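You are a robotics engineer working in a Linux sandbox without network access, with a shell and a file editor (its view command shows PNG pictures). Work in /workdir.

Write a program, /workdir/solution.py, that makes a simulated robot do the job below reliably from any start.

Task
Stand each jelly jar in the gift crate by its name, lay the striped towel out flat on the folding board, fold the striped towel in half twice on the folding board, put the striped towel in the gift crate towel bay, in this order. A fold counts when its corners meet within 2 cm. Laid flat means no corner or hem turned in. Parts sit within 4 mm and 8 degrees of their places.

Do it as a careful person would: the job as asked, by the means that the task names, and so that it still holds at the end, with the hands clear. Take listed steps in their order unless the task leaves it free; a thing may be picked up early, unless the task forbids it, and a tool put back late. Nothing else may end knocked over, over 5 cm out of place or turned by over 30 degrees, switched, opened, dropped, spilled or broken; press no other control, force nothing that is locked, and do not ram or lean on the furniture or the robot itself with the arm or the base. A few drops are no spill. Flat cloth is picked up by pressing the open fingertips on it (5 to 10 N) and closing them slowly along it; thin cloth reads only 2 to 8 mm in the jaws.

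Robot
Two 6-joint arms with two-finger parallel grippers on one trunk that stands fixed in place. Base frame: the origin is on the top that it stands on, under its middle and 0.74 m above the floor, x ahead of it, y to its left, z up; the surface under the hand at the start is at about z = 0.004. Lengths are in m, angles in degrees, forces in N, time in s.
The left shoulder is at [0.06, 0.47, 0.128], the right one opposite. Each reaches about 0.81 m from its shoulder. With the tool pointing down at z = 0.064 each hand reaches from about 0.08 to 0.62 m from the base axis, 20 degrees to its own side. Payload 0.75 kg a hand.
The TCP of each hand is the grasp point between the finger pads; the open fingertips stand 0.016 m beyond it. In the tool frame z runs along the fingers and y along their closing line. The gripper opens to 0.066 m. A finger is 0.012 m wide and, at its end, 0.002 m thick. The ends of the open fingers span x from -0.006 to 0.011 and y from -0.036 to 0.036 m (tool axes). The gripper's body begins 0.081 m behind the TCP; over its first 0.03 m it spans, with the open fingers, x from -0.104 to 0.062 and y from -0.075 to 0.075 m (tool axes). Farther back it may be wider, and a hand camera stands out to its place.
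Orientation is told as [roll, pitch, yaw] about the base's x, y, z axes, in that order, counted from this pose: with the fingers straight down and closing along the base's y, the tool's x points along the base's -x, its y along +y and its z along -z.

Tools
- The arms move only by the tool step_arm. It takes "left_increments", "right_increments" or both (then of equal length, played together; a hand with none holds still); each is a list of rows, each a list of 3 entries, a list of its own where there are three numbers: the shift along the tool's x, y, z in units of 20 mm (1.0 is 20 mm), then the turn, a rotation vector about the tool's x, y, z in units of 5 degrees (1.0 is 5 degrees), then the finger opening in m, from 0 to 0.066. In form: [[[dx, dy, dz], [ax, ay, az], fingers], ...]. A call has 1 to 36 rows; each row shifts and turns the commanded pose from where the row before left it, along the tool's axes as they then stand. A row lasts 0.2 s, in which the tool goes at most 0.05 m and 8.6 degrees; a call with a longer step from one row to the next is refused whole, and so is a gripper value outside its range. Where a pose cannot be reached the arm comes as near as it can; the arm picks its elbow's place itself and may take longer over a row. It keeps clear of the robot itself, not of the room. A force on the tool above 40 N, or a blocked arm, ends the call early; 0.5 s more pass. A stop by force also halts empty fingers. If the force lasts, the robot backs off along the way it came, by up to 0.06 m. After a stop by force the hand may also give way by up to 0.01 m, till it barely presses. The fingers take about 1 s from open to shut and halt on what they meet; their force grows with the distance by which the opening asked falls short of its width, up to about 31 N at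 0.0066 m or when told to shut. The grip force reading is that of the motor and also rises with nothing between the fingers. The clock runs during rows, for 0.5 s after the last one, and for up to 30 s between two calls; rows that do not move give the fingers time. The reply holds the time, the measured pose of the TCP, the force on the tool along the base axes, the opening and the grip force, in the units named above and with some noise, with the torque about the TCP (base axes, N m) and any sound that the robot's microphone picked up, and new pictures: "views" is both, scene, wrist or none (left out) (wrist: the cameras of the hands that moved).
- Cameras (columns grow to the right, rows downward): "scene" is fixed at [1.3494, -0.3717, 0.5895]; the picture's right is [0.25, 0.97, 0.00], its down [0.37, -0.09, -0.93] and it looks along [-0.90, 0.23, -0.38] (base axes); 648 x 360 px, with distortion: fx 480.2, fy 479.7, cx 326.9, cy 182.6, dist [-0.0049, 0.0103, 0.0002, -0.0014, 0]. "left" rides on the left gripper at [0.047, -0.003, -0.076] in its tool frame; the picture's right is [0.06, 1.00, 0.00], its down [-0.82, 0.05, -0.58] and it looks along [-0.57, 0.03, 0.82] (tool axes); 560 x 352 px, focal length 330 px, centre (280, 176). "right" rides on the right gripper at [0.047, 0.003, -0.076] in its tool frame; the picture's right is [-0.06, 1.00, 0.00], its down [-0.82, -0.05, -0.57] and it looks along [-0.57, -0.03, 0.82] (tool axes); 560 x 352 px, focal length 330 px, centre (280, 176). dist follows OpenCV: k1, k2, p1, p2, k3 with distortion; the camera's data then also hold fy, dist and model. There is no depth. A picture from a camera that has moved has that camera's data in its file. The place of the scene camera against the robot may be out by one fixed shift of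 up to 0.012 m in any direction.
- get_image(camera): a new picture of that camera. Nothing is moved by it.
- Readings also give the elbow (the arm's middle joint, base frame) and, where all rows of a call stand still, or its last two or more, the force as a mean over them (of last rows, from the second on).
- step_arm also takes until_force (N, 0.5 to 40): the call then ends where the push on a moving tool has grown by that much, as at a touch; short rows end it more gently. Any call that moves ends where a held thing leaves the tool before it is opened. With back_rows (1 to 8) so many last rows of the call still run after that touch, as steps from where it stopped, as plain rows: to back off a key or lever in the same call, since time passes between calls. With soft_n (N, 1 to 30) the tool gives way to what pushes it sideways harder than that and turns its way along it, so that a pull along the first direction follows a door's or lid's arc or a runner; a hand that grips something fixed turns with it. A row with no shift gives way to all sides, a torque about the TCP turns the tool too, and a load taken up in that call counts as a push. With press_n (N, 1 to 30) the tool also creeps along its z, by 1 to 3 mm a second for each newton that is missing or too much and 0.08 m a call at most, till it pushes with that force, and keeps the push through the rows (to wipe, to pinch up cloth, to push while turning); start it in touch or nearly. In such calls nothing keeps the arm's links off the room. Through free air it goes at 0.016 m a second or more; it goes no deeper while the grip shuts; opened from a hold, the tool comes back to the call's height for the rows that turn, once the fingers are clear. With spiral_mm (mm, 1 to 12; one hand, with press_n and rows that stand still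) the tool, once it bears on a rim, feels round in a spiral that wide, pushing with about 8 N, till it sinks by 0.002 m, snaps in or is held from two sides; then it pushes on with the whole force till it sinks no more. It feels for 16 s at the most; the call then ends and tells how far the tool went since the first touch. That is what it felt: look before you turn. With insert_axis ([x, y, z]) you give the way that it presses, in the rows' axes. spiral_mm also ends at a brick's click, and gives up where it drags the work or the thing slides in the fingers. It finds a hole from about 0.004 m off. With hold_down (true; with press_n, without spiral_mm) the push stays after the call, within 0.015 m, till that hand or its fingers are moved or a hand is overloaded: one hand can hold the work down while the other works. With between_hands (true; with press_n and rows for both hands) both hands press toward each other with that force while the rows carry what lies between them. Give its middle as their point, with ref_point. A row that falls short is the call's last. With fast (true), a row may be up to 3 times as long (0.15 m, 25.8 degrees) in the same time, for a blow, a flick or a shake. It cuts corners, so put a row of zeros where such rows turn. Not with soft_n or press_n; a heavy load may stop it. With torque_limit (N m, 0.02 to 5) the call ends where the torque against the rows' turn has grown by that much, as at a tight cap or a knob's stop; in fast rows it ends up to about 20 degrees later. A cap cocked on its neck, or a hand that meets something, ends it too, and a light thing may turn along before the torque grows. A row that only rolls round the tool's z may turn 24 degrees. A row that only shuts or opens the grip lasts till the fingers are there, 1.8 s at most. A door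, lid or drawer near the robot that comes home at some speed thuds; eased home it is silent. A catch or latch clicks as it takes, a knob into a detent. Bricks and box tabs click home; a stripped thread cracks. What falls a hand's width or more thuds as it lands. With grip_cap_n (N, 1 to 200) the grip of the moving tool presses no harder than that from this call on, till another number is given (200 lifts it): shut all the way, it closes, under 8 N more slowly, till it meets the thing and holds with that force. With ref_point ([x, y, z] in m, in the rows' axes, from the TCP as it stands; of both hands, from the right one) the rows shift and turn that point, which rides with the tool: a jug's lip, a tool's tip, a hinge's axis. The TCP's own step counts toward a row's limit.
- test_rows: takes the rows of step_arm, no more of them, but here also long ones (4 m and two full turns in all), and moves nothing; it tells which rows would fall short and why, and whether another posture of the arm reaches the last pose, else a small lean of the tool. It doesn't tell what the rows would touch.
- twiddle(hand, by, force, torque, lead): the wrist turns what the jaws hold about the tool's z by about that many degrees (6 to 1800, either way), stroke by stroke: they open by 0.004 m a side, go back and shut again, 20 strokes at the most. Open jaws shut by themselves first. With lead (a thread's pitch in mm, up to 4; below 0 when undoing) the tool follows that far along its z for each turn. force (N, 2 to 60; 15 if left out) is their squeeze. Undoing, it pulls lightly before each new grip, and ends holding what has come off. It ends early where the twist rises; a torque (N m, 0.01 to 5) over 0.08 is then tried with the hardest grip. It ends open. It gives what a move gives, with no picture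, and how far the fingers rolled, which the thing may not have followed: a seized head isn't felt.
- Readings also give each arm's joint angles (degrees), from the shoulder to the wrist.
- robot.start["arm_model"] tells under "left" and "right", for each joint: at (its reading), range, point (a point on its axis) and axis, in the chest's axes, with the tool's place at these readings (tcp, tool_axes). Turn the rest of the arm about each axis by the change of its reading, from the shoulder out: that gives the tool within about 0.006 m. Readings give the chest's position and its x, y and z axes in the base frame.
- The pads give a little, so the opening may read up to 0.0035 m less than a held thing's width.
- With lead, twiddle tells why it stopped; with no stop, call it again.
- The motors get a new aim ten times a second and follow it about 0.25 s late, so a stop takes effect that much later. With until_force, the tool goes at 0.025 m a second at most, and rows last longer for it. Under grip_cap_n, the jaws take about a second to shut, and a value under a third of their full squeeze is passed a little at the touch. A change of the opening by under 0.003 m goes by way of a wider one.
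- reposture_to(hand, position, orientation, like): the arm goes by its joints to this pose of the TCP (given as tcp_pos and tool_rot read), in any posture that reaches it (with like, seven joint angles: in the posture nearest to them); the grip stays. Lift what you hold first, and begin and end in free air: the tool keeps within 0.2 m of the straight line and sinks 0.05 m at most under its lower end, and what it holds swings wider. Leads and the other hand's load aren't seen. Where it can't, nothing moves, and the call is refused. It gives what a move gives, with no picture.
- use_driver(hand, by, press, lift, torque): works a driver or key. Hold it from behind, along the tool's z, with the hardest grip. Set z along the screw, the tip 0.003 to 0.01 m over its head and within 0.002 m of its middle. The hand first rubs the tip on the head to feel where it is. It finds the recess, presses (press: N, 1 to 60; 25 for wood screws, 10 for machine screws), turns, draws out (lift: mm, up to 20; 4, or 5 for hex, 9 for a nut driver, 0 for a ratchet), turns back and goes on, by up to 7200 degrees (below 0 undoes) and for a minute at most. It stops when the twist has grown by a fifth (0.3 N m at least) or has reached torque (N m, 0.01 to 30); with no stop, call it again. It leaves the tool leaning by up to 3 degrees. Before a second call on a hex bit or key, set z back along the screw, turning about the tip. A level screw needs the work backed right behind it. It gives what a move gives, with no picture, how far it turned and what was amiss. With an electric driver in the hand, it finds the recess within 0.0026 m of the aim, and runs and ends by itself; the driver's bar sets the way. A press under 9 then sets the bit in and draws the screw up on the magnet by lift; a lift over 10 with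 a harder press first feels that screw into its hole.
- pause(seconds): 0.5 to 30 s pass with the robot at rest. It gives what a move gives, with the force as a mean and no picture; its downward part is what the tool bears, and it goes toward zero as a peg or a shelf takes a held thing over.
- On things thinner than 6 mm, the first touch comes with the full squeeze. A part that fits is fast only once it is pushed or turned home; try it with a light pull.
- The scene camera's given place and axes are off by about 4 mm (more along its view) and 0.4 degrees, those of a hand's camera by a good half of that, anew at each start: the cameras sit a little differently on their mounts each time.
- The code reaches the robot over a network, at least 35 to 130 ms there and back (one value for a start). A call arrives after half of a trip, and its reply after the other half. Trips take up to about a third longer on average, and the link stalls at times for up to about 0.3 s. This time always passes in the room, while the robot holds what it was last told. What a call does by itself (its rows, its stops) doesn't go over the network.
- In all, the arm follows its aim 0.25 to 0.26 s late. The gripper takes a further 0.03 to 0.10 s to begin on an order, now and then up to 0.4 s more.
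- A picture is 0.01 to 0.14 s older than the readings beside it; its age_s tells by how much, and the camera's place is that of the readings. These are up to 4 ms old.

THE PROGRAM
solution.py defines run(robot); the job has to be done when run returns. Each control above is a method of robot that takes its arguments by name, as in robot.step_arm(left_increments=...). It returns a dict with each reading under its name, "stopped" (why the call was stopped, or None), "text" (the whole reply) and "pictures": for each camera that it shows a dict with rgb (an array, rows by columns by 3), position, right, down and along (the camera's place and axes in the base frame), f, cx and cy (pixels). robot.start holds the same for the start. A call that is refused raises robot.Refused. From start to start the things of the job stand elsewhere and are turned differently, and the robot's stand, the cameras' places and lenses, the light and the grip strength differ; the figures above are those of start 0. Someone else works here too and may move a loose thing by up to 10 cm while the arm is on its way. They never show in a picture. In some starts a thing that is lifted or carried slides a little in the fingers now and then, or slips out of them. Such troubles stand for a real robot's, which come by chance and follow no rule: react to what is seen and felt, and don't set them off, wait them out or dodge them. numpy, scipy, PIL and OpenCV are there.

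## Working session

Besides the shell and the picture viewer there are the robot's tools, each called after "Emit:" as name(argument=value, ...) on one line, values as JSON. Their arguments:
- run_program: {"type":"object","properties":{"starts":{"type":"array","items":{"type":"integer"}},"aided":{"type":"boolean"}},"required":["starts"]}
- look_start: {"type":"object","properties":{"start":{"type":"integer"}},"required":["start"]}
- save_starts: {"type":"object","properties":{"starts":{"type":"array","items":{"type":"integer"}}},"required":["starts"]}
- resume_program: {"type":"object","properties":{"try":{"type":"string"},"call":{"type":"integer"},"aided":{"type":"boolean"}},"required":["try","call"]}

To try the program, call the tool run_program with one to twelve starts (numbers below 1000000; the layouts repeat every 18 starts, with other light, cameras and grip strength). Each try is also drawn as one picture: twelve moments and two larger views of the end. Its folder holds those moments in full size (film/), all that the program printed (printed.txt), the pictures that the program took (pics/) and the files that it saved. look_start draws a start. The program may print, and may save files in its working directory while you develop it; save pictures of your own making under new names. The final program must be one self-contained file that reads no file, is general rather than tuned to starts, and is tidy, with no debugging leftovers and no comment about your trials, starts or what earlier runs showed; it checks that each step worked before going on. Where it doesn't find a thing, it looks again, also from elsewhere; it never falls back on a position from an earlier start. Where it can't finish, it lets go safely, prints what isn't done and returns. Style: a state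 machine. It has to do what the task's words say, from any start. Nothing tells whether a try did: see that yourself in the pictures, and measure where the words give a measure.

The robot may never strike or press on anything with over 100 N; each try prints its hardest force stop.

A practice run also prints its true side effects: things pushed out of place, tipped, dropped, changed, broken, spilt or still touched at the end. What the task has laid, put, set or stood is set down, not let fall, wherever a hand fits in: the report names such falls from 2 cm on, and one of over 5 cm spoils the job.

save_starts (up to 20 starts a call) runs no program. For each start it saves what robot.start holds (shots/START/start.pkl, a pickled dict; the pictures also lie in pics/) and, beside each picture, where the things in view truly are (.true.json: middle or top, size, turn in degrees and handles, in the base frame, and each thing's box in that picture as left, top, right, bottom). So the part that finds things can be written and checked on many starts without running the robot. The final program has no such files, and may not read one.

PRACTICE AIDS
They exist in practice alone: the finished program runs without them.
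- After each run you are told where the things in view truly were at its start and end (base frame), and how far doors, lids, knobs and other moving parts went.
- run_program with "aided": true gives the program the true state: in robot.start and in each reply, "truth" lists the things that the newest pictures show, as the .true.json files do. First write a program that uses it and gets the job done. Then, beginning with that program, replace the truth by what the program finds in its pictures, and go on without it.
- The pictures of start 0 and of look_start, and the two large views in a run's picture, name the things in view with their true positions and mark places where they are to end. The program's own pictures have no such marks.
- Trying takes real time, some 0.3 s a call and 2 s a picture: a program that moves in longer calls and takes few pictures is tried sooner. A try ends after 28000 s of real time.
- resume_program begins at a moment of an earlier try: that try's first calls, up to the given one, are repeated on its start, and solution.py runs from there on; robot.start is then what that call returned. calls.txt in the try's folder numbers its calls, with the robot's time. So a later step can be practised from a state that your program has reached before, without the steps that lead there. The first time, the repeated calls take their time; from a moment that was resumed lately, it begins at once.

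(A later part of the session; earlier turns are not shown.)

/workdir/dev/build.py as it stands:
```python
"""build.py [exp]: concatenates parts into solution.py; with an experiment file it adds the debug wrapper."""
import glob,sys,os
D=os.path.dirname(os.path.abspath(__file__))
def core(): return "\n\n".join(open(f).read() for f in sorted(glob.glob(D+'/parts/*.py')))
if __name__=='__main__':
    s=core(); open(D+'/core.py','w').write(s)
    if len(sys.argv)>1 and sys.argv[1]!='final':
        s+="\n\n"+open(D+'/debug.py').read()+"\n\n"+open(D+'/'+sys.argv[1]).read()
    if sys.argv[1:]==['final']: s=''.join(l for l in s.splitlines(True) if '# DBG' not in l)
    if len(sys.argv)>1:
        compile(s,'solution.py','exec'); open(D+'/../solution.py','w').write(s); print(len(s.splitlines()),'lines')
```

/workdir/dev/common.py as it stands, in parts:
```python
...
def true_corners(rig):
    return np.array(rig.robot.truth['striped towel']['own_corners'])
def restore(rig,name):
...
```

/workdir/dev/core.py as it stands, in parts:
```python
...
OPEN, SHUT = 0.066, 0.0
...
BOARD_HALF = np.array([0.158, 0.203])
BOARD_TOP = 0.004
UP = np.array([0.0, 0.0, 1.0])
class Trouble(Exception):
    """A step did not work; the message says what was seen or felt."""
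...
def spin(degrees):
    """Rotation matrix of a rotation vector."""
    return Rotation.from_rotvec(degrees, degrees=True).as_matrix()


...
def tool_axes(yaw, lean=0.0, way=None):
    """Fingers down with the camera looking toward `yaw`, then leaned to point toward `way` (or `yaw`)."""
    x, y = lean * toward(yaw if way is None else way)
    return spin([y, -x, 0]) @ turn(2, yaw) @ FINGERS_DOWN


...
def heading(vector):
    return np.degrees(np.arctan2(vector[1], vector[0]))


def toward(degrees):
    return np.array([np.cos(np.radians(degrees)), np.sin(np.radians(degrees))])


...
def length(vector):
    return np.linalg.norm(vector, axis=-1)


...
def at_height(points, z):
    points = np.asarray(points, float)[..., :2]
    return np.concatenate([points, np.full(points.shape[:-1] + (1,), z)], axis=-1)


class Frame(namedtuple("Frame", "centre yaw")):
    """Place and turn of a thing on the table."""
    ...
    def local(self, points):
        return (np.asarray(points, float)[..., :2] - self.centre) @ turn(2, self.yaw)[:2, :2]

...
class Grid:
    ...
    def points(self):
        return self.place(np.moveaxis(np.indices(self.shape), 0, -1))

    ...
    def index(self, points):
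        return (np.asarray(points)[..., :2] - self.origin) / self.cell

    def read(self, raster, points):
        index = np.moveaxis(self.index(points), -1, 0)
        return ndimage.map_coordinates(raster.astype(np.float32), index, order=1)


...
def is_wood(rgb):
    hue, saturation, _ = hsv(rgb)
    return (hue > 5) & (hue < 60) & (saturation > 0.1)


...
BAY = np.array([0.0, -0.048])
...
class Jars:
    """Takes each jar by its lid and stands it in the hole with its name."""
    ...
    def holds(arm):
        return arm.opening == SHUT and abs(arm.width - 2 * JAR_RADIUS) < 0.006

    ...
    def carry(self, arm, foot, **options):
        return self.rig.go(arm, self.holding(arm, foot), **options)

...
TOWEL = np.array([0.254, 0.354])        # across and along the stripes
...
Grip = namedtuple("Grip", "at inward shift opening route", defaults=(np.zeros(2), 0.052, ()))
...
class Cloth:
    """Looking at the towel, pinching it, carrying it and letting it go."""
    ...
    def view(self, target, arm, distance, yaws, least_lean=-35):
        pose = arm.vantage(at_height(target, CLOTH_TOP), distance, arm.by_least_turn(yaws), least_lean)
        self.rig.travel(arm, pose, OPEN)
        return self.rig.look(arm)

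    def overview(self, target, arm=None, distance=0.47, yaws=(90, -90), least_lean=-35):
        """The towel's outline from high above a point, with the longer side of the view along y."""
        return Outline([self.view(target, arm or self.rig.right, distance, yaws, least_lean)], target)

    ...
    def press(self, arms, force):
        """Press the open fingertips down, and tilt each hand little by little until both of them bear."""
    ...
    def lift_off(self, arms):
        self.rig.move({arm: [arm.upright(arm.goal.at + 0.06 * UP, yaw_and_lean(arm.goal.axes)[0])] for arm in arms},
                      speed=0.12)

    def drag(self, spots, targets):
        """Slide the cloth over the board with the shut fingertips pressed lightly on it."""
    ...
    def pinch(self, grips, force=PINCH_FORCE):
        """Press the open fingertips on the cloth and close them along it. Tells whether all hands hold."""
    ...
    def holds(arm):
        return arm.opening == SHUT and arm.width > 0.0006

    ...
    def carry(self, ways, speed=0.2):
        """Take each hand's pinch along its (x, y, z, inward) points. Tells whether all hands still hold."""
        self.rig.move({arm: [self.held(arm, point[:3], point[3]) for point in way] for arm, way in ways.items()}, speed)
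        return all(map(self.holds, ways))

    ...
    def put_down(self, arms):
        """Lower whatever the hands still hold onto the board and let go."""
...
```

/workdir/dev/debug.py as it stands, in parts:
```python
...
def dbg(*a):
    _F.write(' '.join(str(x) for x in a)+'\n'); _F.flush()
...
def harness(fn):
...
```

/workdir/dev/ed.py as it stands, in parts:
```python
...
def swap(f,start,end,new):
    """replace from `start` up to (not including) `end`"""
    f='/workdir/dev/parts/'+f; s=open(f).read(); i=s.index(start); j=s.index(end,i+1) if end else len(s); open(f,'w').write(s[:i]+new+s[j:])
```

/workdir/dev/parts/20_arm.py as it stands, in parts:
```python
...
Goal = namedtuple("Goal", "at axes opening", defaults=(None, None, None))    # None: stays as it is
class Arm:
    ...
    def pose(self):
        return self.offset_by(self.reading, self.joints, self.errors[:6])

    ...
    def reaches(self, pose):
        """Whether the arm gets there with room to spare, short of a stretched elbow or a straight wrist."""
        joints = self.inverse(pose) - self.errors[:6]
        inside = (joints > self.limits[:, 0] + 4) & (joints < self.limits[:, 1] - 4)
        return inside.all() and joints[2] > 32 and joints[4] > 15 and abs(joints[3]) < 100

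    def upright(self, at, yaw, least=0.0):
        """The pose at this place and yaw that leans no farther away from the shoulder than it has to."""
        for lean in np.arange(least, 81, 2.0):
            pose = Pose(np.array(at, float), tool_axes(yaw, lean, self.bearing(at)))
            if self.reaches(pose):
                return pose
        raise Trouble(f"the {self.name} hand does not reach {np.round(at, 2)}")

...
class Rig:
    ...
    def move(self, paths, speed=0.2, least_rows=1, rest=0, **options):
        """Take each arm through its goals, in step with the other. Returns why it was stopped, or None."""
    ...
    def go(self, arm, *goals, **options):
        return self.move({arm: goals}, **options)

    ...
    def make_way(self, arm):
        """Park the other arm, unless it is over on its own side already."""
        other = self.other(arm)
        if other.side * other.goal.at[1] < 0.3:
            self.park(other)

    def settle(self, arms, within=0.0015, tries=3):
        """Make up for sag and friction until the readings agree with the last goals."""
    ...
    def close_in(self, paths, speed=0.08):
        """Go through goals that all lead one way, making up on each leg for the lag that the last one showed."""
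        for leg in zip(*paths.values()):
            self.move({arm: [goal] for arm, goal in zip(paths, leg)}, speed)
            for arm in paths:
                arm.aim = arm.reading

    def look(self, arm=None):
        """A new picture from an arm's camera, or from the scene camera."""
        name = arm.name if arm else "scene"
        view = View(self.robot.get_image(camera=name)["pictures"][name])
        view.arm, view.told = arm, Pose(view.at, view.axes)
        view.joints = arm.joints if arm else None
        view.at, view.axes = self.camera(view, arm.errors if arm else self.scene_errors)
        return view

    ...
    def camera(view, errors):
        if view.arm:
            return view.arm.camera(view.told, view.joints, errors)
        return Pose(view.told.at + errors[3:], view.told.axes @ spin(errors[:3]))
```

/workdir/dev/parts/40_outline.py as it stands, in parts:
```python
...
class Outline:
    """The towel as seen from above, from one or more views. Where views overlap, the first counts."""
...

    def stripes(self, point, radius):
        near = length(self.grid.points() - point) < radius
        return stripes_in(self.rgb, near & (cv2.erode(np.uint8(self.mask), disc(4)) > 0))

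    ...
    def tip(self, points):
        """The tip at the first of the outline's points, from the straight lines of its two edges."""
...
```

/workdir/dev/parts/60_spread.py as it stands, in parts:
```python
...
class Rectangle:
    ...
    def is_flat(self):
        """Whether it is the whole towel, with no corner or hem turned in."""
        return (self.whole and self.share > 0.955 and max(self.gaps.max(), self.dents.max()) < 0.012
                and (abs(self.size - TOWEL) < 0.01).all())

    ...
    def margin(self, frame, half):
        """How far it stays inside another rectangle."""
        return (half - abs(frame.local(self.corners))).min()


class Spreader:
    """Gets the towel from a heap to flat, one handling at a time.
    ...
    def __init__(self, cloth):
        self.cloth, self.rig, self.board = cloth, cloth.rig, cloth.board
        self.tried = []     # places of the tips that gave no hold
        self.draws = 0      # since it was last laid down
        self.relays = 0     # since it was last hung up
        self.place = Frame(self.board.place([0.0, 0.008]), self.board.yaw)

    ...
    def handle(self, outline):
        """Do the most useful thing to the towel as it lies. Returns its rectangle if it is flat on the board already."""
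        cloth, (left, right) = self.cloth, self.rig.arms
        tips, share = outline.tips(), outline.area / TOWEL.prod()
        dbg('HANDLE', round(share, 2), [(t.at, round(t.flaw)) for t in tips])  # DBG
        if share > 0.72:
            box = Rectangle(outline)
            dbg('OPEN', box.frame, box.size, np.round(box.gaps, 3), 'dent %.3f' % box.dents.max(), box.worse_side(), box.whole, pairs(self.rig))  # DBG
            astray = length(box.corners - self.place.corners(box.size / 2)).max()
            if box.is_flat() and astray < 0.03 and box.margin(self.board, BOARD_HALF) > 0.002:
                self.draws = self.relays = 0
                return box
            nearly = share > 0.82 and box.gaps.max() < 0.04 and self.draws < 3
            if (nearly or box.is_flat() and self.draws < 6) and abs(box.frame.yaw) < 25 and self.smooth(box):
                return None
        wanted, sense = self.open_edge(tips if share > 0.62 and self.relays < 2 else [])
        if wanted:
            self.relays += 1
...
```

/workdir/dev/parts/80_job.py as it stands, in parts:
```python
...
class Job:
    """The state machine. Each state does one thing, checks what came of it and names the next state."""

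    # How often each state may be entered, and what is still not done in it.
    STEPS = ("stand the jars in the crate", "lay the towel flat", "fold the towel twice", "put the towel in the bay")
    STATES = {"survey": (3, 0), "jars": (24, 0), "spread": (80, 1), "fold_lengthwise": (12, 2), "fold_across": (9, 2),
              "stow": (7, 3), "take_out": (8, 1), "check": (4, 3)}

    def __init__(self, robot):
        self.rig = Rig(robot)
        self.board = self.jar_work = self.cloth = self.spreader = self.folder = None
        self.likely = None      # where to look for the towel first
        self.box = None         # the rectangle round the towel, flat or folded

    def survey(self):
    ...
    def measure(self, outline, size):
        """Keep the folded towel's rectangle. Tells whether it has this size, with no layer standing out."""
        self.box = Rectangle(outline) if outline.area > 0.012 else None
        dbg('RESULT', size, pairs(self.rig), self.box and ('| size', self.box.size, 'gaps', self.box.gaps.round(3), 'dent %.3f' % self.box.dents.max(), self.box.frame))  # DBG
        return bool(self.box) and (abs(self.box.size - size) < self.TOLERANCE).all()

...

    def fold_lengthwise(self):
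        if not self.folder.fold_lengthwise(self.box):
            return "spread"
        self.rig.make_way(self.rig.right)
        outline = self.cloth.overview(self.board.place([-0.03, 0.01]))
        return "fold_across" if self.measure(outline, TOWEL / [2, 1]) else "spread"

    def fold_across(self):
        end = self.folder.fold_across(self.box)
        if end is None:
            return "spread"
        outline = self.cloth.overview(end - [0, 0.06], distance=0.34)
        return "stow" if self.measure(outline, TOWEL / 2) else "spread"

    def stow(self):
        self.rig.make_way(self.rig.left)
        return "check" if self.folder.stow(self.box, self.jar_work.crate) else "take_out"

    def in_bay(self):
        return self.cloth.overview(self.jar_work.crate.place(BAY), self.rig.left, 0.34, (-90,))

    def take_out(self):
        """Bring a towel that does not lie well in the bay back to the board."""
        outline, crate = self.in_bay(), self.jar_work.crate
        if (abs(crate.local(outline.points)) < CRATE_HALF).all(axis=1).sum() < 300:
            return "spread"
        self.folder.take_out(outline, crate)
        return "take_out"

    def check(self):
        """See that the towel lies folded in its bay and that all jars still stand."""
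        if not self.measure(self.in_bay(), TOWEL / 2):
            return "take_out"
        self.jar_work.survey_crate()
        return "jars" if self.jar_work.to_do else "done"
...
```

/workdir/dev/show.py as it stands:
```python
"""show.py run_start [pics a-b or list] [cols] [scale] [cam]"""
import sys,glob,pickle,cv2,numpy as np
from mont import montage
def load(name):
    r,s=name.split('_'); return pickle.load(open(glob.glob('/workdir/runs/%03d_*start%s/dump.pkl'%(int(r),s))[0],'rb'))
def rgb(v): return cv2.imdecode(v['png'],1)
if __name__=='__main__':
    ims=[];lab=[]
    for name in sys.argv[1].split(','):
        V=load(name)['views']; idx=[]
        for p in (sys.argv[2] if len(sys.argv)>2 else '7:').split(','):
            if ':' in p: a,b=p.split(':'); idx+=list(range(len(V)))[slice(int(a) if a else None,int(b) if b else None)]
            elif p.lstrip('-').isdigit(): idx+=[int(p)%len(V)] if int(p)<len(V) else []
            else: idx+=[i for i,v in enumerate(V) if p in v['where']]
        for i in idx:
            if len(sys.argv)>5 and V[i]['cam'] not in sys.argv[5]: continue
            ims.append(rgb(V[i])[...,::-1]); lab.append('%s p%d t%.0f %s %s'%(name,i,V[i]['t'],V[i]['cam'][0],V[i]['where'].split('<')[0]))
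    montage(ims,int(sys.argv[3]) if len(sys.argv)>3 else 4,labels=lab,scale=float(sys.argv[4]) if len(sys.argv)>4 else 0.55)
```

```bash
cd /workdir/dev; cat ed.py; cat > parts/70_fold.py <<'E'
# ---------------------------------------------------------------- folding the towel and putting it away

class Hem(namedtuple("Hem", "corner way side inset yaw lean aside", defaults=(0.0,))):
    """A place on a hem, `inset` along `side` from a corner, and how a hand stands there.

    `way` leads from the hem into the cloth. The hand leans that way by `lean`, and along the hem by `aside`.
    """

    def place(self, inward, z):
        return at_height(self.corner + self.inset * self.side + inward * self.way, z)

    def axes(self, share=1.0):
        x, y = share * self.lean * self.way
        return spin([y, -x, 0]) @ tool_axes(self.yaw, self.aside)

    def goal(self, inward, z, opening=OPEN):
        """The goal that puts the outer fingertip so far inward of the hem."""
        axes = self.axes()
        to_middle = opening / 2 * axes[:, 1] * np.sign(axes[:2, 1] @ self.way)
        return Goal(self.place(inward, z) + to_middle, axes, opening)

    def seen_in(self, view):
        """The hem with its corner where a close view shows it. None if the view does not show it."""
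        outline = Outline([view], self.corner, 0.13)
        outward, sideways = outline.edge(self.corner, self.way, self.side), outline.edge(self.corner, self.side, self.way)
        dbg('HEM', view.arm.name, self.corner, outward, sideways)  # DBG
        if outward is None:
            return None
        return self._replace(corner=self.corner + outward * self.way + (sideways or 0.0) * self.side)


class Folder:
    """Folds the towel hem to hem, and carries it to the bay by its hems."""

    RUN_UP, PUSH, FORCE = 0.012, 0.02, 5
    LEANS, INSET = (12, 25, 20), 0.04  # DBG

    def __init__(self, cloth):
        self.cloth, self.rig, self.board = cloth, cloth.rig, cloth.board

    @staticmethod
    def in_reach(arm, hem, *spots):
        """The hem with the least lean along it that lets the hand reach these (inward, z, opening) spots."""
        for aside in sorted(np.arange(-36, 37, 2.0), key=abs):
            if all(arm.reaches(hem._replace(aside=aside).goal(*spot)) for spot in spots):
                return hem._replace(aside=aside)
        raise Trouble(f"the {arm.name} hand does not reach the hem at {hem.corner.round(2)}")

    def make_room(self, box, end):
        """Slide the folded towel along if a fingertip has no room on the board beyond this end. Tells whether it did."""
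        right = self.rig.right
        lacking = (end * self.board.local(box.corners)[:, 1]).max() + self.RUN_UP + 0.005 - BOARD_HALF[1]
        if lacking > 0:
            spot = box.frame.place([0, -end * box.size[1] / 4])
            self.cloth.drag({right: spot}, {right: spot - end * (lacking + 0.012) * box.along})
        return lacking > 0

    def take(self, hems):
        """Pinch hems with all their layers. Returns them as they were seen from close by, or None.

        The outer fingertip is pressed on the board and pushes the hem up into an arch, on which the fingers close.
        """
        rig = self.rig
        hems = {arm: self.in_reach(arm, hem, (-self.RUN_UP, 0.03), (self.PUSH, BOARD_TOP)) for arm, hem in hems.items()}
        rig.move({arm: [hem.goal(-self.RUN_UP, 0.045)] for arm, hem in hems.items()}, rest=1)
        hems = {arm: hem.seen_in(rig.look(arm)) for arm, hem in hems.items()}
        if not all(hems.values()):
            return None
        rig.close_in({arm: [hem.goal(-self.RUN_UP, BOARD_TOP + z) for z in (0.025, 0.012, 0.004)]
                      for arm, hem in hems.items()}, 0.15)
        rig.move({arm: [Goal()] for arm in hems}, least_rows=4, press_n=self.FORCE)
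        for inward, opening, rest in ((self.PUSH, OPEN, 0), (self.PUSH + 0.008, SHUT, 2)):
            note(self, 'TOUCH' if opening else 'PUSHED', hems)  # DBG
            floors = {arm: arm.pose.at[2] - arm.width / 2 * abs(arm.pose.axes[2, 1]) for arm in hems}
            rig.move({arm: [hem.goal(inward, floors[arm], opening)] for arm, hem in hems.items()},
                     speed=0.025, least_rows=7, rest=rest, press_n=self.FORCE)
        note(self, 'SHUT', hems)  # DBG
        rig.move({arm: [Goal(arm.pose.at + 0.012 * UP, hem.axes(), SHUT)] for arm, hem in hems.items()}, speed=0.06)
        if all(map(self.cloth.holds, hems)):
            return hems
        self.let_go(hems)
        return None

    def let_go(self, hems, outward=0.02):
        """Open the hands away from the cloth, and lift them."""
        self.rig.move({arm: [Goal(arm.goal.at - at_height(outward * hem.way, 0), None, 0.05)] for arm, hem in hems.items()},
                      least_rows=6, rest=1)
        self.cloth.lift_off(hems)

    def fold(self, hems, ends, overhang, pull):
        """Turn each hand's hem over onto the one at its other end. Tells whether the hands held all the way.

        The towel is first drawn taut by `pull`. What stands beyond the pinch, the `overhang`, unrolls when let go.
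        """
        rig, cloth = self.rig, self.cloth
        hems = self.take(hems)
        if not hems:
            return False
        pulls = {arm: pull + (arm.goal.at - hem.place(self.PUSH, 0))[:2] @ hem.way for arm, hem in hems.items()}
        rig.move({arm: [Goal(arm.goal.at - at_height(pull * hem.way, 0))] for arm, hem in hems.items()}, speed=0.06, rest=1)
        note(self, 'PULLED', hems, True)  # DBG
        starts = {arm: at_height(arm.pose.at, 0.016) for arm in hems}
        ends = {arm: end._replace(corner=end.corner + (pull - 0.008) * end.way, aside=hems[arm].aside) for arm, end in ends.items()}

        def arc(arm, angle):
            way = ends[arm].place(overhang, 0.022) - starts[arm]
            cosine, sine = toward(angle)
            turned = min(angle / 120, 1) * (1 + ends[arm].lean / hems[arm].lean)
            return Goal(starts[arm] + (1 - cosine) / 2 * way + 0.4 * sine * length(way) * UP, hems[arm].axes(1 - turned))

        for angles in ((50, 90), (120, 150), (180,)):
            rig.move({arm: [arc(arm, angle) for angle in angles] for arm in hems}, speed=0.09, rest=1)
            if not all(map(cloth.holds, hems)):
                cloth.put_down(list(hems))
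                return False
            if angles[-1] < 180:
                ends = {arm: end.seen_in(rig.look(arm)) or end for arm, end in ends.items()}
                note(self, 'ARC%d' % angles[-1], ends)  # DBG
        rig.settle(list(hems), 0.002, 2)
        note(self, 'DOWN', ends, True)  # DBG
        # The trailing finger sweeps the overhang out, as one turns a page.
        rig.move({arm: [Goal(end.place(overhang - 0.004, 0.022), None, 0.018)] for arm, end in ends.items()}, rest=2)
        for gone, z, share, speed in ((0.024, 0.042, 1, 0.04), (0.049, 0.042, 0.5, 0.06), (0.049, 0.085, 0, 0.1)):
            rig.move({arm: [Goal(end.place(overhang - gone, z), end.axes(share))] for arm, end in ends.items()}, speed)
        return True

    def fold_lengthwise(self, box):
        """The far long hem onto the near one, with both hands."""
        corners = [tip.at for tip in box.tips]
        hems, ends = {}, {}
        for arm, (far, near) in zip(self.rig.arms, ((2, 3), (1, 0))):
            side = -arm.side * box.along
            hems[arm] = Hem(corners[far], -box.across, side, self.INSET, heading(side), self.LEANS[0])
            ends[arm] = hems[arm]._replace(corner=corners[near], way=box.across, lean=20)
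        return self.fold(hems, ends, 0.04, max(0.015, 0.175 - corners[3][0]))       # clear of the pole

    def fold_across(self, box):
        """The right end of the strip onto the left one, with the right hand."""
        near_right, _, _, near_left = box.corners
        hem = Hem(near_right, box.along, box.across, 0.05, heading(-box.across), self.LEANS[1])
        pull = np.clip(near_left[1] + 0.008 - min(self.board.centre[1] + 0.175, 0.06), 0.015, 0.055)
        lean = np.interp(near_left[1] + 0.008 - pull, [0.065, 0.1], [15, 0])        # as far as the arm reaches
        end = hem._replace(corner=near_left, way=-box.along, lean=lean)
        return self.fold({self.rig.right: hem}, {self.rig.right: end}, 0.028, pull)

    def lift(self, box):
        """Lift the folded towel by its hems with the left hand. Returns the hold, or None."""
        left = self.rig.left
        hems = self.take({left: Hem(box.corners[3], -box.along, box.across, 0.052, heading(box.across), self.LEANS[2])})
        if not hems:
            return None
        hem = hems[left]
        self.rig.go(left, *(left.upright(hem.place(inward, z), hem.yaw) for inward, z in ((0.04, 0.07), (0.07, 0.15), (0.06, 0.22))),
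                    speed=0.1)
        note(self, 'LIFTED', hems, True)  # DBG
        return hem

    def stow(self, held, crate):
        """Lay the hanging towel in the bay, the same side up. Tells whether the hand held all the way."""
        rig, left = self.rig, self.rig.left
        way, side = toward(crate.yaw + 180), toward(crate.yaw - 90)
        hem = Hem(crate.place(BAY + TOWEL[::-1] / 4), way, side, held.inset, crate.yaw - 90, 0)
        overhang = 0.014
        for path, speed in (([(0.125, 0.22), (0.125, 0.17)], 0.15),
                            ([(0.11, 0.14), (0.08, 0.108), (0.03, 0.05), (0.008, 0.028), (0.0, 0.019)], 0.08)):
            if not self.cloth.holds(left):
                return False
            rig.go(left, *(Goal(hem.place(overhang + behind, z), hem.axes()) for behind, z in path), speed=speed)
            rig.settle([left], 0.003, 1)
        note(self, 'IN', {left: hem}, True)  # DBG
        laid = self.cloth.holds(left)
        rig.go(left, hem.goal(overhang - 0.03, 0.019, 0.04), least_rows=6, rest=1)
        self.cloth.lift_off([left])
        return laid

    def take_out(self, outline, crate):
        """Lift the towel out of the crate and put it on the board. Tells whether the hand held."""
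        cloth, left = self.cloth, self.rig.left
        spot = outline.points[length(outline.points - crate.place(BAY)).argmin()]
        held = cloth.pinch({left: Grip(spot, toward(-90))})
        x, y = self.board.place([-0.03, 0.1])
        held = held and cloth.carry({left: [(*spot, 0.3, -90), (x, y - 0.06, 0.27, -90), (x, y, 0.1, -90)]}, 0.15)
        cloth.put_down([left])
        return held
E
python - <<'E'
import re
def sub(f,a,b):
    s=open(f).read(); assert s.count(a)==1,(f,a,s.count(a)); open(f,'w').write(s.replace(a,b))
sub('parts/70_fold.py','''        pulls = {arm: pull + (arm.goal.at - hem.place(self.PUSH, 0))[:2] @ hem.way for arm, hem in hems.items()}\n''','')
sub('parts/40_outline.py','''            if view.arm:
                free[view.arm.fingers] = 0
''','''            if view.arm and view.opening != SHUT:
                free[view.arm.fingers] = 0
''')
sub('parts/20_arm.py','''        view.joints = arm.joints if arm else None
''','''        view.joints, view.opening = (arm.joints, arm.opening) if arm else (None, None)
''')
sub('parts/40_outline.py','''    def stripes(self, point, radius):''','''    def edge(self, corner, inward, along):
        """How far inward of a corner's place lies the edge that leads `along` from there. None if it is not seen."""
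        steps = np.arange(-0.035, 0.03, 0.001)
        lanes = corner + np.arange(0.012, 0.085, 0.002)[:, None, None] * along + steps[:, None] * inward
        cloth, wood = (self.grid.read(mask, lanes) > 0.5 for mask in (self.mask, is_wood(self.rgb) & ~self.mask))
        found = steps[4:][np.nonzero(wood[:, :-4] & ~cloth[:, 3:-1] & cloth[:, 4:])[1]]
        return np.median(found) - 0.0005 if len(found) > 8 else None

    def stripes(self, point, radius):''')
sub('parts/60_spread.py','''Frame(self.board.place([0.0, 0.008]), self.board.yaw)''','''Frame(self.board.place([np.clip(0.28 - self.board.centre[0], -0.012, 0), 0.008]), self.board.yaw)''')
sub('parts/60_spread.py','''            if box.is_flat() and astray < 0.03 and box.margin(self.board, BOARD_HALF) > 0.002:''','''            room_beyond = BOARD_HALF[0] - self.board.local(box.corners)[:, 0].max()
            if box.is_flat() and astray < 0.03 and box.margin(self.board, BOARD_HALF) > 0.002 and room_beyond > 0.016:''')
s=open('parts/80_job.py').read()
a,b=s.index('    def fold_lengthwise(self):'),s.index('    def take_out(self):')
s=s[:a]+'''    def fold_lengthwise(self):
        self.likely = self.box.frame.centre
        return "check_strip" if self.folder.fold_lengthwise(self.box) else "spread"

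    def check_strip(self):
        self.rig.make_way(self.rig.right)
        outline = self.cloth.overview(self.board.place([-0.06, 0.005]), distance=0.42)
        return "fold_across" if self.measure(outline, TOWEL / [2, 1]) else "spread"

    def fold_across(self):
        if self.folder.make_room(self.box, -1) or not self.folder.fold_across(self.box):
            return "check_strip"
        self.likely = self.rig.right.goal.at[:2] + [0.01, -0.11]
        return "check_pack"

    def check_pack(self):
        self.rig.make_way(self.rig.right)
        outline = self.cloth.overview(self.likely, distance=0.28)
        return "stow" if self.measure(outline, TOWEL / 2) else "spread"

    def stow(self):
        self.likely = self.box.frame.centre
        if self.folder.make_room(self.box, 1):
            return "check_pack"
        self.rig.make_way(self.rig.left)
        held = self.folder.lift(self.box)
        if not held:
            return "check_pack"
        return "check" if self.folder.stow(held, self.jar_work.crate) else "take_out"

    def in_bay(self):
        return self.cloth.overview(self.jar_work.crate.place(BAY), self.rig.left, 0.3, (0,))

'''+s[b:]
s=s.replace('''"fold_lengthwise": (12, 2), "fold_across": (9, 2),
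              "stow": (7, 3),''','''"fold_lengthwise": (12, 2),
              "check_strip": (30, 2), "fold_across": (18, 2), "check_pack": (24, 2), "stow": (14, 3),''')
open('parts/80_job.py','w').write(s)
E
cat >> common.py <<'E'
def mm(a): return (np.asarray(a)*1e3).round().astype(int).tolist()
def note(F,tag,hems,look=False):
    rig=F.rig
    if look: rig.look(list(hems)[0])
    t=rig.robot.truth.get('striped towel'); C=true_corners(rig) if t else []
    for a,h in hems.items():
        p=a.pose; y=p.axes[:,1]*np.sign(p.axes[:2,1]@h.way); o=p.at-a.width/2*y
        dbg('NOTE',tag,a.name,'t%.0f'%rig.robot.t,'outer d %.1f z %.1f'%(1e3*(o-h.place(0,0))[:2]@h.way,1e3*o[2]),'w %.1f'%(a.width*1e3),'F',a.force,'at',mm(p.at),'corner',mm(h.corner),'aside',h.aside,'C',str(mm(C)).replace(' ',''))
        rig.robot.log.append(dict(note=tag,arm=a.name,t=rig.robot.t,at=p.at,hem=tuple(h),width=a.width,C=C,force=a.force))
E
cat > x5.py <<'E'
exec(open('/workdir/dev/common.py').read())
def stop(job,state):
    print('%s@%d'%(state,job.rig.robot.t),end=' ')
    return state in('take_out','jars') or state=='spread' and job.box is not None
Job.stop=stop
def survey(job):
    rig=job.rig; job.board=restore(rig,'22_11'); job.jar_work,job.cloth=Jars(rig,job.board),Cloth(rig,job.board)
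    job.spreader,job.folder=Spreader(job.cloth),Folder(job.cloth); job.likely=job.board.centre
    job.jar_work.crate=Frame(job.board.place([0.035,0.385]),job.board.yaw)
    return 'spread'
Job.survey=survey
run=harness(run)
E
python build.py x5.py
```

```text
def sub(f,a,b,n=1):
    f='/workdir/dev/parts/'+f; s=open(f).read(); assert s.count(a)>=1,(f,a); open(f,'w').write(s.replace(a,b) if n==0 else s.replace(a,b,n))
def swap(f,start,end,new):
    """replace from `start` up to (not including) `end`"""
    f='/workdir/dev/parts/'+f; s=open(f).read(); i=s.index(start); j=s.index(end,i+1) if end else len(s); open(f,'w').write(s[:i]+new+s[j:])
1863 lines
```

Emit:
resume_program(try="022_start11", call=196, aided=true)

```text
start 11: the program ran to its end; ended at 309 s after 35 calls; force stops 0; side effects: none; picture: runs/032_start11/film.png
truly, at the start (base frame, m): cherry jelly jar middle [0.015, 0.235, 0.032], turned 152.0 degrees; peach jelly jar middle [0.153, 0.11, 0.032], turned -51.0 degrees; grape jelly jar middle [0.081, 0.314, 0.032], turned 58.0 degrees; mint jelly jar middle [0.139, 0.228, 0.032], turned 98.0 degrees; striped towel middle [0.398, -0.468, 0.018], its own corners [[0.317, -0.56, 0.001], [0.326, -0.5, 0.001], [0.388, -0.358, 0.004], [0.419, -0.487, 0.025]], 28% lying open; folding board top [0.31, -0.145, 0.004], turned 90.0 degrees; gift crate towel bay top [0.345, 0.192, 0.006], turned 90.0 degrees; gift crate middle [0.345, 0.24, 0.021], turned 90.0 degrees
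truly, at the end (base frame, m): cherry jelly jar middle [0.254, 0.353, 0.038], turned -146.0 degrees; peach jelly jar middle [0.315, 0.355, 0.038], turned -14.0 degrees; grape jelly jar middle [0.377, 0.355, 0.038], turned 111.0 degrees; mint jelly jar middle [0.439, 0.353, 0.038], turned 130.0 degrees; striped towel middle [0.246, -0.134, 0.008], its own corners [[0.149, 0.029, 0.005], [0.189, 0.037, 0.01], [0.194, -0.299, 0.011], [0.196, -0.315, 0.005]], 55% lying open; folding board top [0.31, -0.145, 0.004], turned 90.0 degrees; gift crate middle [0.345, 0.24, 0.021], turned 90.0 degrees
survey@261 spread@261 fold_lengthwise@262 check_strip@292 spread@301
```

```bash
cd /workdir/dev; grep -v PIC ../runs/032_start11/dbg.txt | cut -c1-230; python show.py 32_11 '0:' 4 0.7
```

```text
STATE survey 261.3
STATE spread 261.3
#1 t263 travel<view<find  R3 [0.3093, -0.1363, 0.3887] [4.4, 35.8, -88.1] F[-5.4, -8.4, -8.2] w0.066 
HANDLE 0.99 [(array([ 0.4253, -0.3221]), 10), (array([0.4193, 0.035 ]), 12), (array([ 0.1759, -0.3125]), 16), (array([0.1656, 0.0337]), 16)]
OPEN Frame(centre=array([ 0.2969, -0.1423]), yaw=np.float32(1.2702332)) [0.25   0.3538] [0.009 0.006 0.003 0.003] dent 0.008 -1.0 True 0-1 [-256, -2, 0] 3-2 [-251, 4, -4] 0-3 [-14, 349, 0] 1-2 [-9, 355, -4] spread 441 open 0.99 to
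STATE fold_lengthwise 262.9
#3 t269 take<fold<fold_lengthwise  L25 [0.408, 0.0071, 0.0595] [-8.5, -6.0, -89.9] F[-14.5, 18.9, -2.7] w0.066 R25 [0.4143, -0.267, 0.0692] [7.9, -0.1, 94.1] F[-5.1, -1.1, 2.3] w0.066 
HEM left [0.4193 0.035 ] 0.0015000000000000295 None
HEM right [ 0.4253 -0.3221] -0.002499999999999974 None
#6 t270 close_in<take<fold  L1 [0.4092, 0.0053, 0.0491] [-8.0, -6.6, -90.2] F[0.4, -2.4, 2.8] w0.066 R1 [0.4178, -0.2653, 0.0555] [7.6, -0.3, 94.2] F[1.0, 1.7, 4.3] w0.066 
#7 t270 close_in<take<fold  L1 [0.4036, 0.0027, 0.0323] [-8.8, -7.1, -91.1] F[2.3, -2.8, 3.8] w0.066 R1 [0.4174, -0.2742, 0.0374] [7.8, 0.4, 94.2] F[0.5, 2.4, 3.7] w0.066 
#8 t271 close_in<take<fold  L1 [0.4034, 0.001, 0.0237] [-8.8, -7.1, -91.1] F[2.2, -1.4, 3.9] w0.066 R1 [0.4177, -0.2749, 0.0291] [8.2, 0.6, 94.2] F[1.7, 1.7, 2.8] w0.066 
#9 t273 take<fold<fold_lengthwise {'press_n': 5} L4 [0.4036, 0.0009, 0.0217] [-8.6, -7.5, -90.9] F[2.5, -2.7, 9.2] w0.0653 R4 [0.4168, -0.2752, 0.024] [7.9, 0.5, 94.1] F[3.2, 1.4, 14.3] w0.0649 
NOTE TOUCH left t273 outer d -11.5 z 5.7 w 65.3 F [ 2.5 -2.7  9.2] at [398, -7, 12] corner [418, 35] aside 10.0 C [[166,39,5],[422,41,5],[431,-314,9],[180,-310,5]]
NOTE TOUCH right t273 outer d -11.2 z 2.6 w 64.9 F [ 3.2  1.4 14.3] at [406, -283, 9] corner [428, -322] aside 0.0 C [[166,39,5],[422,41,5],[431,-314,9],[180,-310,5]]
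#10 t275 take<fold<fold_lengthwise {'press_n': 5} L7 [0.3899, 0.0069, 0.0215] [-7.6, -8.0, -90.4] F[16.7, -14.2, 7.5] w0.066 R7 [0.3958, -0.2803, 0.0239] [6.7, 0.2, 93.4] F[15.7, 4.5, 4.9] w0.066 
NOTE PUSHED left t275 outer d 1.3 z 5.7 w 66.0 F [ 16.7 -14.2   7.5] at [385, -1, 12] corner [418, 35] aside 10.0 C [[166,39,5],[416,42,5],[429,-312,15],[180,-310,5]]
NOTE PUSHED right t275 outer d 9.0 z 2.9 w 66.0 F [15.7  4.5  4.9] at [386, -288, 9] corner [428, -322] aside 0.0 C [[166,39,5],[416,42,5],[429,-312,15],[180,-310,5]]
#11 t277 take<fold<fold_lengthwise {'press_n': 5} L9 [0.3832, 0.0004, 0.0163] [-9.9, -6.4, -91.3] F[-6.5, 12.1, 7.8] w0.002 R9 [0.3995, -0.2796, 0.0183] [9.5, 1.1, 94.2] F[-6.5, -5.2, 9.9] w0.0095 
NOTE SHUT left t277 outer d 40.3 z 6.7 w 2.0 F [-6.5 12.1  7.8] at [377, -7, 7] corner [418, 35] aside 10.0 C [[163,38,5],[383,31,5],[401,-308,5],[186,-313,5]]
NOTE SHUT right t277 outer d 33.9 z 3.0 w 9.5 F [-6.5 -5.2  9.9] at [389, -287, 4] corner [428, -322] aside 0.0 C [[163,38,5],[383,31,5],[401,-308,5],[186,-313,5]]
#12 t278 take<fold<fold_lengthwise  L2 [0.3821, -0.0009, 0.0175] [-9.3, -6.9, -91.4] F[13.6, -13.4, 5.6] w0.002 R2 [0.3978, -0.2762, 0.0193] [9.3, 0.8, 94.5] F[9.5, 5.4, -2.1] w0.0099 
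#13 t279 fold<fold_lengthwise<fold_lengthwise  L3 [0.3833, -0.0063, 0.0192] [-9.5, -6.6, -92.5] F[-7.9, 8.9, 2.4] w0.0014 R3 [0.4073, -0.2732, 0.0241] [8.9, 0.5, 94.7] F[-10.2, -3.8, 0.2] w0.0099 
NOTE PULLED left t279 outer d 40.7 z 9.7 w 1.4 F [-7.9  8.9  2.4] at [377, -14, 10] corner [418, 35] aside 10.0 C [[160,36,5],[388,18,21],[410,-301,10],[196,-315,5]]
NOTE PULLED right t279 outer d 25.5 z 8.6 w 9.9 F [-10.2  -3.8   0.2] at [397, -281, 10] corner [428, -322] aside 0.0 C [[160,36,5],[388,18,21],[410,-301,10],[196,-315,5]]
#15 t282 fold<fold_lengthwise<fold_lengthwise  L10 [0.2882, -0.0089, 0.0805] [15.1, -5.2, -96.8] F[6.2, -14.7, -1.2] w0.0014 R10 [0.3118, -0.2623, 0.1019] [-14.6, -0.7, 94.9] F[7.2, 5.6, 0.5] w0.0095 
HEM left [0.1726 0.0338] None None
HEM right [ 0.1829 -0.3123] None None
NOTE ARC90 left t282 outer d 112.6 z 64.9 w 1.4 F [  6.2 -14.7  -1.2] at [287, -12, 65] corner [173, 34] aside 10.0 C [[157,33,5],[279,24,68],[322,-296,85],[197,-315,5]]
NOTE ARC90 right t282 outer d 122.7 z 81.9 w 9.5 F [7.2 5.6 0.5] at [309, -273, 83] corner [183, -312] aside 0.0 C [[157,33,5],[279,24,68],[322,-296,85],[197,-315,5]]
#18 t284 fold<fold_lengthwise<fold_lengthwise  L7 [0.2148, -0.0064, 0.0569] [23.7, -5.4, -98.7] F[2.3, -10.1, -0.8] w0.0014 R7 [0.2298, -0.2552, 0.0721] [-21.9, -2.0, 95.7] F[3.8, 4.1, 1.0] w0.0095 
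HEM left [0.1726 0.0338] -0.013499999999999984 None
HEM right [ 0.1829 -0.3123] 0.0065000000000000335 None
NOTE ARC150 left t284 outer d 55.9 z 39.4 w 1.4 F [  2.3 -10.1  -0.8] at [217, -6, 40] corner [159, 34] aside 10.0 C [[155,31,5],[219,31,49],[246,-294,56],[197,-315,5]]
NOTE ARC150 right t284 outer d 41.5 z 52.0 w 9.5 F [3.8 4.1 1. ] at [234, -269, 54] corner [189, -312] aside 0.0 C [[155,31,5],[219,31,49],[246,-294,56],[197,-315,5]]
#21 t286 fold<fold_lengthwise<fold_lengthwise  L4 [0.1904, -0.0079, 0.0345] [24.3, -6.7, -98.8] F[1.4, -2.7, 4.1] w0.0014 R4 [0.222, -0.2538, 0.0403] [-21.7, -2.7, 96.3] F[2.6, 1.8, 5.2] w0.0095 
#22 t286 settle<fold<fold_lengthwise  L1 [0.1926, -0.0061, 0.033] [24.1, -6.7, -98.5] F[-0.3, -5.9, -0.4] w0.0014 R1 [0.2217, -0.2551, 0.0396] [-22.2, -2.3, 96.1] F[2.5, 0.2, 3.2] w0.0095 
#23 t287 settle<fold<fold_lengthwise  L1 [0.197, -0.0033, 0.0322] [23.7, -6.2, -97.9] F[0.7, -7.3, -4.1] w0.0014 
NOTE DOWN left t287 outer d 38.8 z 14.8 w 1.4 F [ 0.7 -7.3 -4.1] at [199, -3, 15] corner [159, 34] aside 10.0 C [[149,29,5],[192,34,19],[241,-295,25],[197,-315,5]]
NOTE DOWN right t287 outer d 35.7 z 20.0 w 9.5 F [2.2 1.2 3.3] at [229, -270, 22] corner [189, -312] aside 0.0 C [[149,29,5],[192,34,19],[241,-295,25],[197,-315,5]]
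#25 t288 fold<fold_lengthwise<fold_lengthwise  L3 [0.197, -0.0026, 0.0323] [23.7, -6.1, -97.8] F[0.4, -6.9, -4.6] w0.0184 R3 [0.2185, -0.2556, 0.0385] [-22.0, -1.9, 96.0] F[3.2, 2.2, 2.1] w0.0177 
#26 t290 fold<fold_lengthwise<fold_lengthwise  L4 [0.1778, -0.0006, 0.05] [24.0, -5.9, -97.8] F[0.5, -1.5, -4.9] w0.0184 R4 [0.1983, -0.2583, 0.0559] [-21.8, -1.4, 95.8] F[5.3, 5.8, -1.9] w0.0173 
#27 t291 fold<fold_lengthwise<fold_lengthwise  L3 [0.1513, 0.0011, 0.0483] [14.2, -6.7, -96.2] F[-0.3, 0.7, -5.9] w0.0184 R3 [0.1749, -0.2644, 0.0529] [-12.5, -0.9, 95.6] F[-2.3, 0.0, -6.5] w0.0173 
#28 t292 fold<fold_lengthwise<fold_lengthwise  L3 [0.1562, 0.0027, 0.089] [4.1, -6.7, -94.0] F[-1.5, 0.6, -5.8] w0.0184 R3 [0.1801, -0.2666, 0.0939] [-3.2, -0.5, 94.6] F[-2.6, -1.6, -5.2] w0.0173 
STATE check_strip 292.5
#29 t296 travel<park<make_way  L13 [0.3022, 0.4121, 0.2619] [2.5, 2.2, -32.6] F[-7.0, 1.2, -6.2] w0.0656 
#30 t301 travel<view<overview  R25 [0.2443, -0.1309, 0.3312] [4.5, 34.8, -86.6] F[-5.4, -5.8, -7.6] w0.066 
RESULT [0.127 0.354] 0-1 [-40, -8, -5] 3-2 [2, -16, -6] 0-3 [-47, 344, 0] 1-2 [-5, 336, -1] spread 352 open 0.55 top 23 c0 [0.149, 0.029, 0.005] ('| size', array([0.1514, 0.3583]), 'gaps', array([0.024, 0.003, 0.016, 0.016]), 'den
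STATE spread 301.2
#32 t302 free_hands<run<run  L1 [0.3029, 0.4121, 0.2628] [2.6, 2.0, -32.6] F[-4.6, 0.4, -4.1] w0.0656 
#33 t303 travel<park<free_hands  L3 [0.303, 0.4121, 0.2629] [2.6, 2.0, -32.6] F[-5.1, 0.1, -3.0] w0.0656 
#34 t304 free_hands<run<run  R1 [0.2443, -0.1308, 0.332] [4.5, 34.9, -86.6] F[-4.7, -4.9, -6.9] w0.066 
#35 t309 travel<park<free_hands  R19 [0.3095, -0.3939, 0.2636] [-3.0, -2.3, 32.0] F[5.7, 4.1, 5.1] w0.066 
real time 160
```

View /workdir/tmp/m.png

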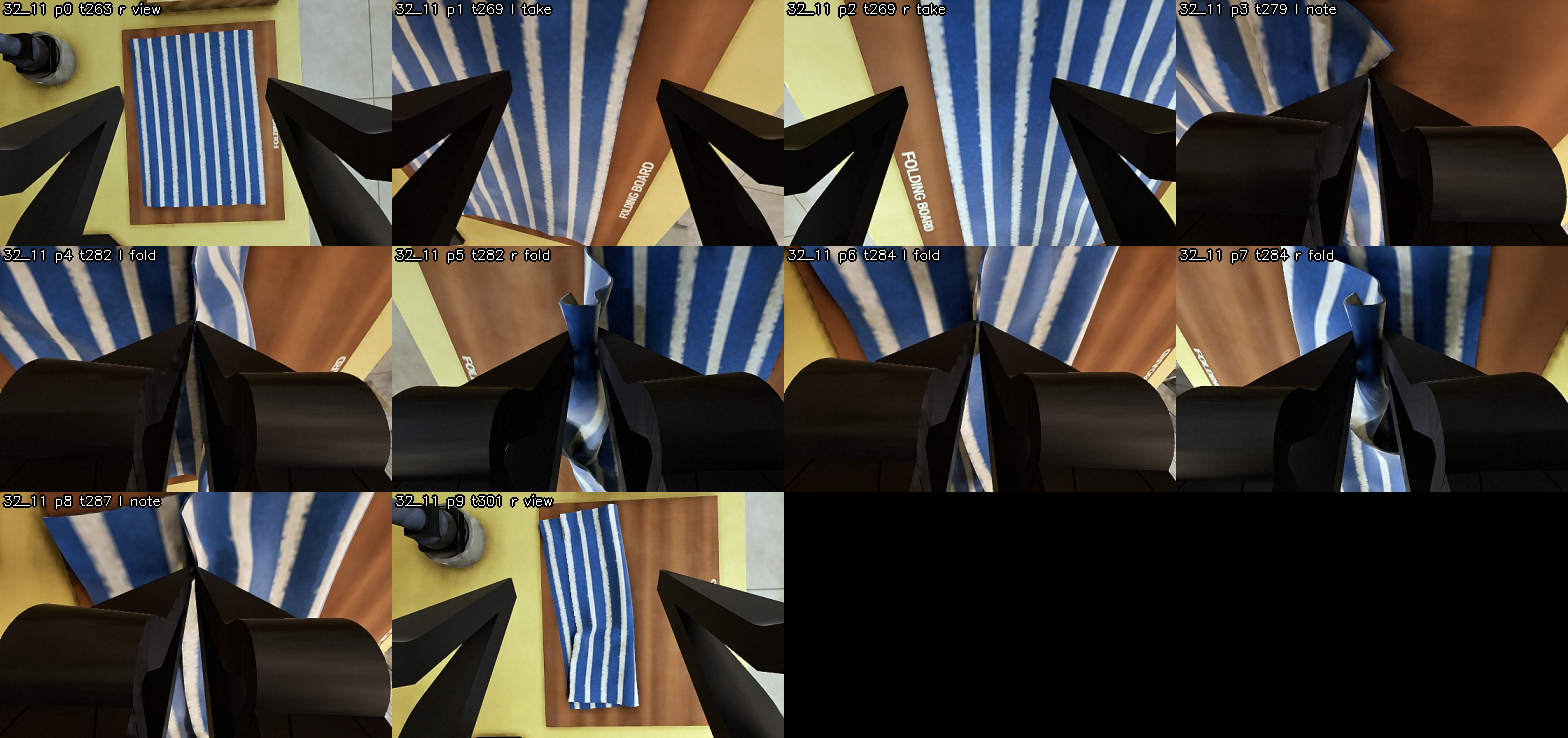

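```bash
cd /workdir/dev; python - <<'E'
from ed import *
f='70_fold.py'
swap(f,'class Hem(','    def seen_in','''class Hem(namedtuple("Hem", "corner way side inset yaw lean aside", defaults=(0.0,))):
    """A place on a hem, `inset` along `side` from a corner, and how a hand stands there.

    `way` leads from the hem into the cloth. The hand leans that way by `lean`, and along the hem by `aside`.
    """

    def place(self, inward, z):
        return at_height(self.corner + self.inset * self.side + inward * self.way, z)

    def axes(self, share=1.0):
        x, y = share * self.lean * self.way
        return spin([y, -x, 0]) @ tool_axes(self.yaw, self.aside)

    def goal(self, inward, z, opening=OPEN):
        """The goal that puts the outer fingertip so far inward of the hem."""
        axes = self.axes()
        to_middle = opening / 2 * axes[:, 1] * np.sign(axes[:2, 1] @ self.way)
        return Goal(self.place(inward, z) + to_middle, axes, opening)

''')
sub(f,'''    RUN_UP, PUSH, FORCE = 0.012, 0.02, 5
    LEANS, INSET = (12, 25, 20), 0.04  # DBG
''','''    RUN_UP, FORCE = 0.012, 7
    INSET = 0.04
    STYLES = "AAA"  # DBG
    OVERHANGS = {'A': (0.04, 0.04), 'B': (0.04, 0.04), 'P': (0.03, 0.028)}  # DBG
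''')
swap(f,'    def take(self','    def let_go','''    def take(self, hems, step):
        """Pinch hems with all their layers. Returns them as they were seen from close by, or None.

        The outer fingertip is pressed on the board and pushes the hem up into an arch, on which the fingers close.
        """
        rig, style = self.rig, self.STYLES[step]
        lean, outer, opening, end = {'A': ((2, 3, 5)[step], -0.009, 0.062, 0.036), 'B': (0, 0.006, 0.047, 0.036),
                                     'P': ((22, 25, 20)[step], -0.012, OPEN, 0.028)}[style]
        dbg('STYLE', step, style); rig.robot.log.append(dict(style=style, step=step))  # DBG
        hems = {arm: self.in_reach(arm, hem._replace(lean=lean), (outer, 0.03, opening), (end, BOARD_TOP, SHUT)) for arm, hem in hems.items()}
        rig.move({arm: [hem.goal(outer, 0.045, opening)] for arm, hem in hems.items()}, rest=1)
        hems = {arm: hem.seen_in(rig.look(arm)) for arm, hem in hems.items()}
        if not all(hems.values()):
            return None
        rig.close_in({arm: [hem.goal(outer, BOARD_TOP + z, opening) for z in (0.025, 0.013, 0.005)]
                      for arm, hem in hems.items()}, 0.15)
        floor = lambda arm: arm.pose.at[2] - arm.width / 2 * abs(arm.pose.axes[2, 1])
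        if style == 'P':
            rig.move({arm: [Goal()] for arm in hems}, least_rows=4, press_n=5)
            note(self, 'TOUCH', hems)  # DBG
            for inward, opening, rest in ((0.02, OPEN, 0), (end, SHUT, 2)):
                rig.move({arm: [hem.goal(inward, floor(arm), opening)] for arm, hem in hems.items()},
                         speed=0.025, least_rows=7, rest=rest, press_n=5)
        else:
            self.cloth.press(list(hems), self.FORCE)
            note(self, 'TOUCH', hems)  # DBG
            shift = end - outer - opening / 2
            if rig.move({arm: [Goal(arm.goal.at + at_height(shift * hem.way, 0), None, SHUT)] for arm, hem in hems.items()},
                        least_rows=8, rest=2, press_n=self.FORCE):
                rig.move({arm: [Goal(opening=SHUT)] for arm in hems}, rest=3)
        note(self, 'SHUT', hems)  # DBG
        rig.move({arm: [Goal(arm.pose.at + 0.02 * UP, hem.axes(), SHUT)] for arm, hem in hems.items()}, speed=0.06)
        if all(map(self.cloth.holds, hems)):
            return hems
        self.let_go(hems)
        return None

''')
sub(f,'def fold(self, hems, ends, overhang, pull):','def fold(self, hems, ends, step, pull):')
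sub(f,'''        hems = self.take(hems)
        if not hems:
            return False
''','''        hems, overhang = self.take(hems, step), self.OVERHANGS[self.STYLES[step]][step]
        if not hems:
            return False
''')
sub(f,'''            turned = min(angle / 120, 1) * (1 + ends[arm].lean / hems[arm].lean)
            return Goal(starts[arm] + (1 - cosine) / 2 * way + 0.4 * sine * length(way) * UP, hems[arm].axes(1 - turned))
''','''            lean = np.interp(angle, [0, 120], [-hems[arm].lean, ends[arm].lean])
            return Goal(starts[arm] + (1 - cosine) / 2 * way + 0.4 * sine * length(way) * UP, ends[arm]._replace(lean=lean).axes())
''')
swap(f,'        for angles in ((50, 90)','        note(self, \'DOWN\'','''        for angles in ((50, 90, 120, 150), (180,)):
            rig.move({arm: [arc(arm, angle) for angle in angles] for arm in hems}, speed=0.09, rest=1)
            if not all(map(cloth.holds, hems)):
                cloth.put_down(list(hems))
                return False
            ends = {arm: end.seen_in(rig.look(arm)) or end for arm, end in ends.items()}
            note(self, 'ARC%d' % angles[-1], ends)  # DBG
        rig.close_in({arm: [arc(arm, 180)] for arm in hems})
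        rig.settle(list(hems), 0.002, 2)
''')
sub(f,"(pull - 0.008) * end.way","(pull + 0.01) * end.way")
sub(f,'heading(side), self.LEANS[0])','heading(side), 0)')
sub(f,'''return self.fold(hems, ends, 0.04, max(0.015, 0.175 - corners[3][0]))''','''return self.fold(hems, ends, 0, max(0.0, 0.16 - corners[3][0]))''')
sub(f,'heading(-box.across), self.LEANS[1])','heading(-box.across), 0)')
sub(f,'''        pull = np.clip(near_left[1] + 0.008 - min(self.board.centre[1] + 0.175, 0.06), 0.015, 0.055)
        lean = np.interp(near_left[1] + 0.008 - pull, [0.065, 0.1], [15, 0])''','''        pull = np.clip(near_left[1] - min(self.board.centre[1] + 0.175, 0.07), 0.015 * (self.STYLES[1] == 'P'), 0.05)
        lean = np.interp(near_left[1] - pull, [0.07, 0.11], [15, 0])''')
sub(f,'{self.rig.right: end}, 0.028, pull)','{self.rig.right: end}, 1, pull)')
sub(f,'heading(box.across), self.LEANS[2])})','heading(box.across), 0)}, 2)')
sub(f,'''        overhang = 0.014
''','''        overhang = 0.014 if self.STYLES[2] == 'P' else 0.03
''')
sub(f,'''        rig.go(left, hem.goal(overhang - 0.03, 0.019, 0.04), least_rows=6, rest=1)''','''        rig.go(left, hem.goal(-0.016, 0.019, 0.05), least_rows=6, rest=1)''')
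E
python build.py x5.py
```

```text
1876 lines
```

Emit:
resume_program(try="022_start11", call=196, aided=true)

```text
start 11: the program ran to its end; ended at 407 s after 97 calls; force stops 0; side effects: none; picture: runs/033_start11/film.png
truly, at the start (base frame, m): cherry jelly jar middle [0.015, 0.235, 0.032], turned 152.0 degrees; peach jelly jar middle [0.153, 0.11, 0.032], turned -51.0 degrees; grape jelly jar middle [0.081, 0.314, 0.032], turned 58.0 degrees; mint jelly jar middle [0.139, 0.228, 0.032], turned 98.0 degrees; striped towel middle [0.398, -0.468, 0.018], its own corners [[0.317, -0.56, 0.001], [0.326, -0.5, 0.001], [0.388, -0.358, 0.004], [0.419, -0.487, 0.025]], 28% lying open; folding board top [0.31, -0.145, 0.004], turned 90.0 degrees; gift crate towel bay top [0.345, 0.192, 0.006], turned 90.0 degrees; gift crate middle [0.345, 0.24, 0.021], turned 90.0 degrees
truly, at the end (base frame, m): cherry jelly jar middle [0.254, 0.353, 0.038], turned -146.0 degrees; peach jelly jar middle [0.315, 0.355, 0.038], turned -14.0 degrees; grape jelly jar middle [0.377, 0.355, 0.038], turned 111.0 degrees; mint jelly jar middle [0.439, 0.353, 0.038], turned 130.0 degrees; striped towel middle [0.365, 0.19, 0.016], its own corners [[0.435, 0.218, 0.017], [0.436, 0.181, 0.009], [0.458, 0.231, 0.007], [0.383, 0.241, 0.014]], 25% lying open; folding board top [0.31, -0.145, 0.004], turned 90.0 degrees; gift crate middle [0.345, 0.24, 0.021], turned 90.0 degrees
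survey@261 spread@261 fold_lengthwise@262 check_strip@292 fold_across@301 check_pack@335 stow@344 check_pack@356 stow@361 check@393
```

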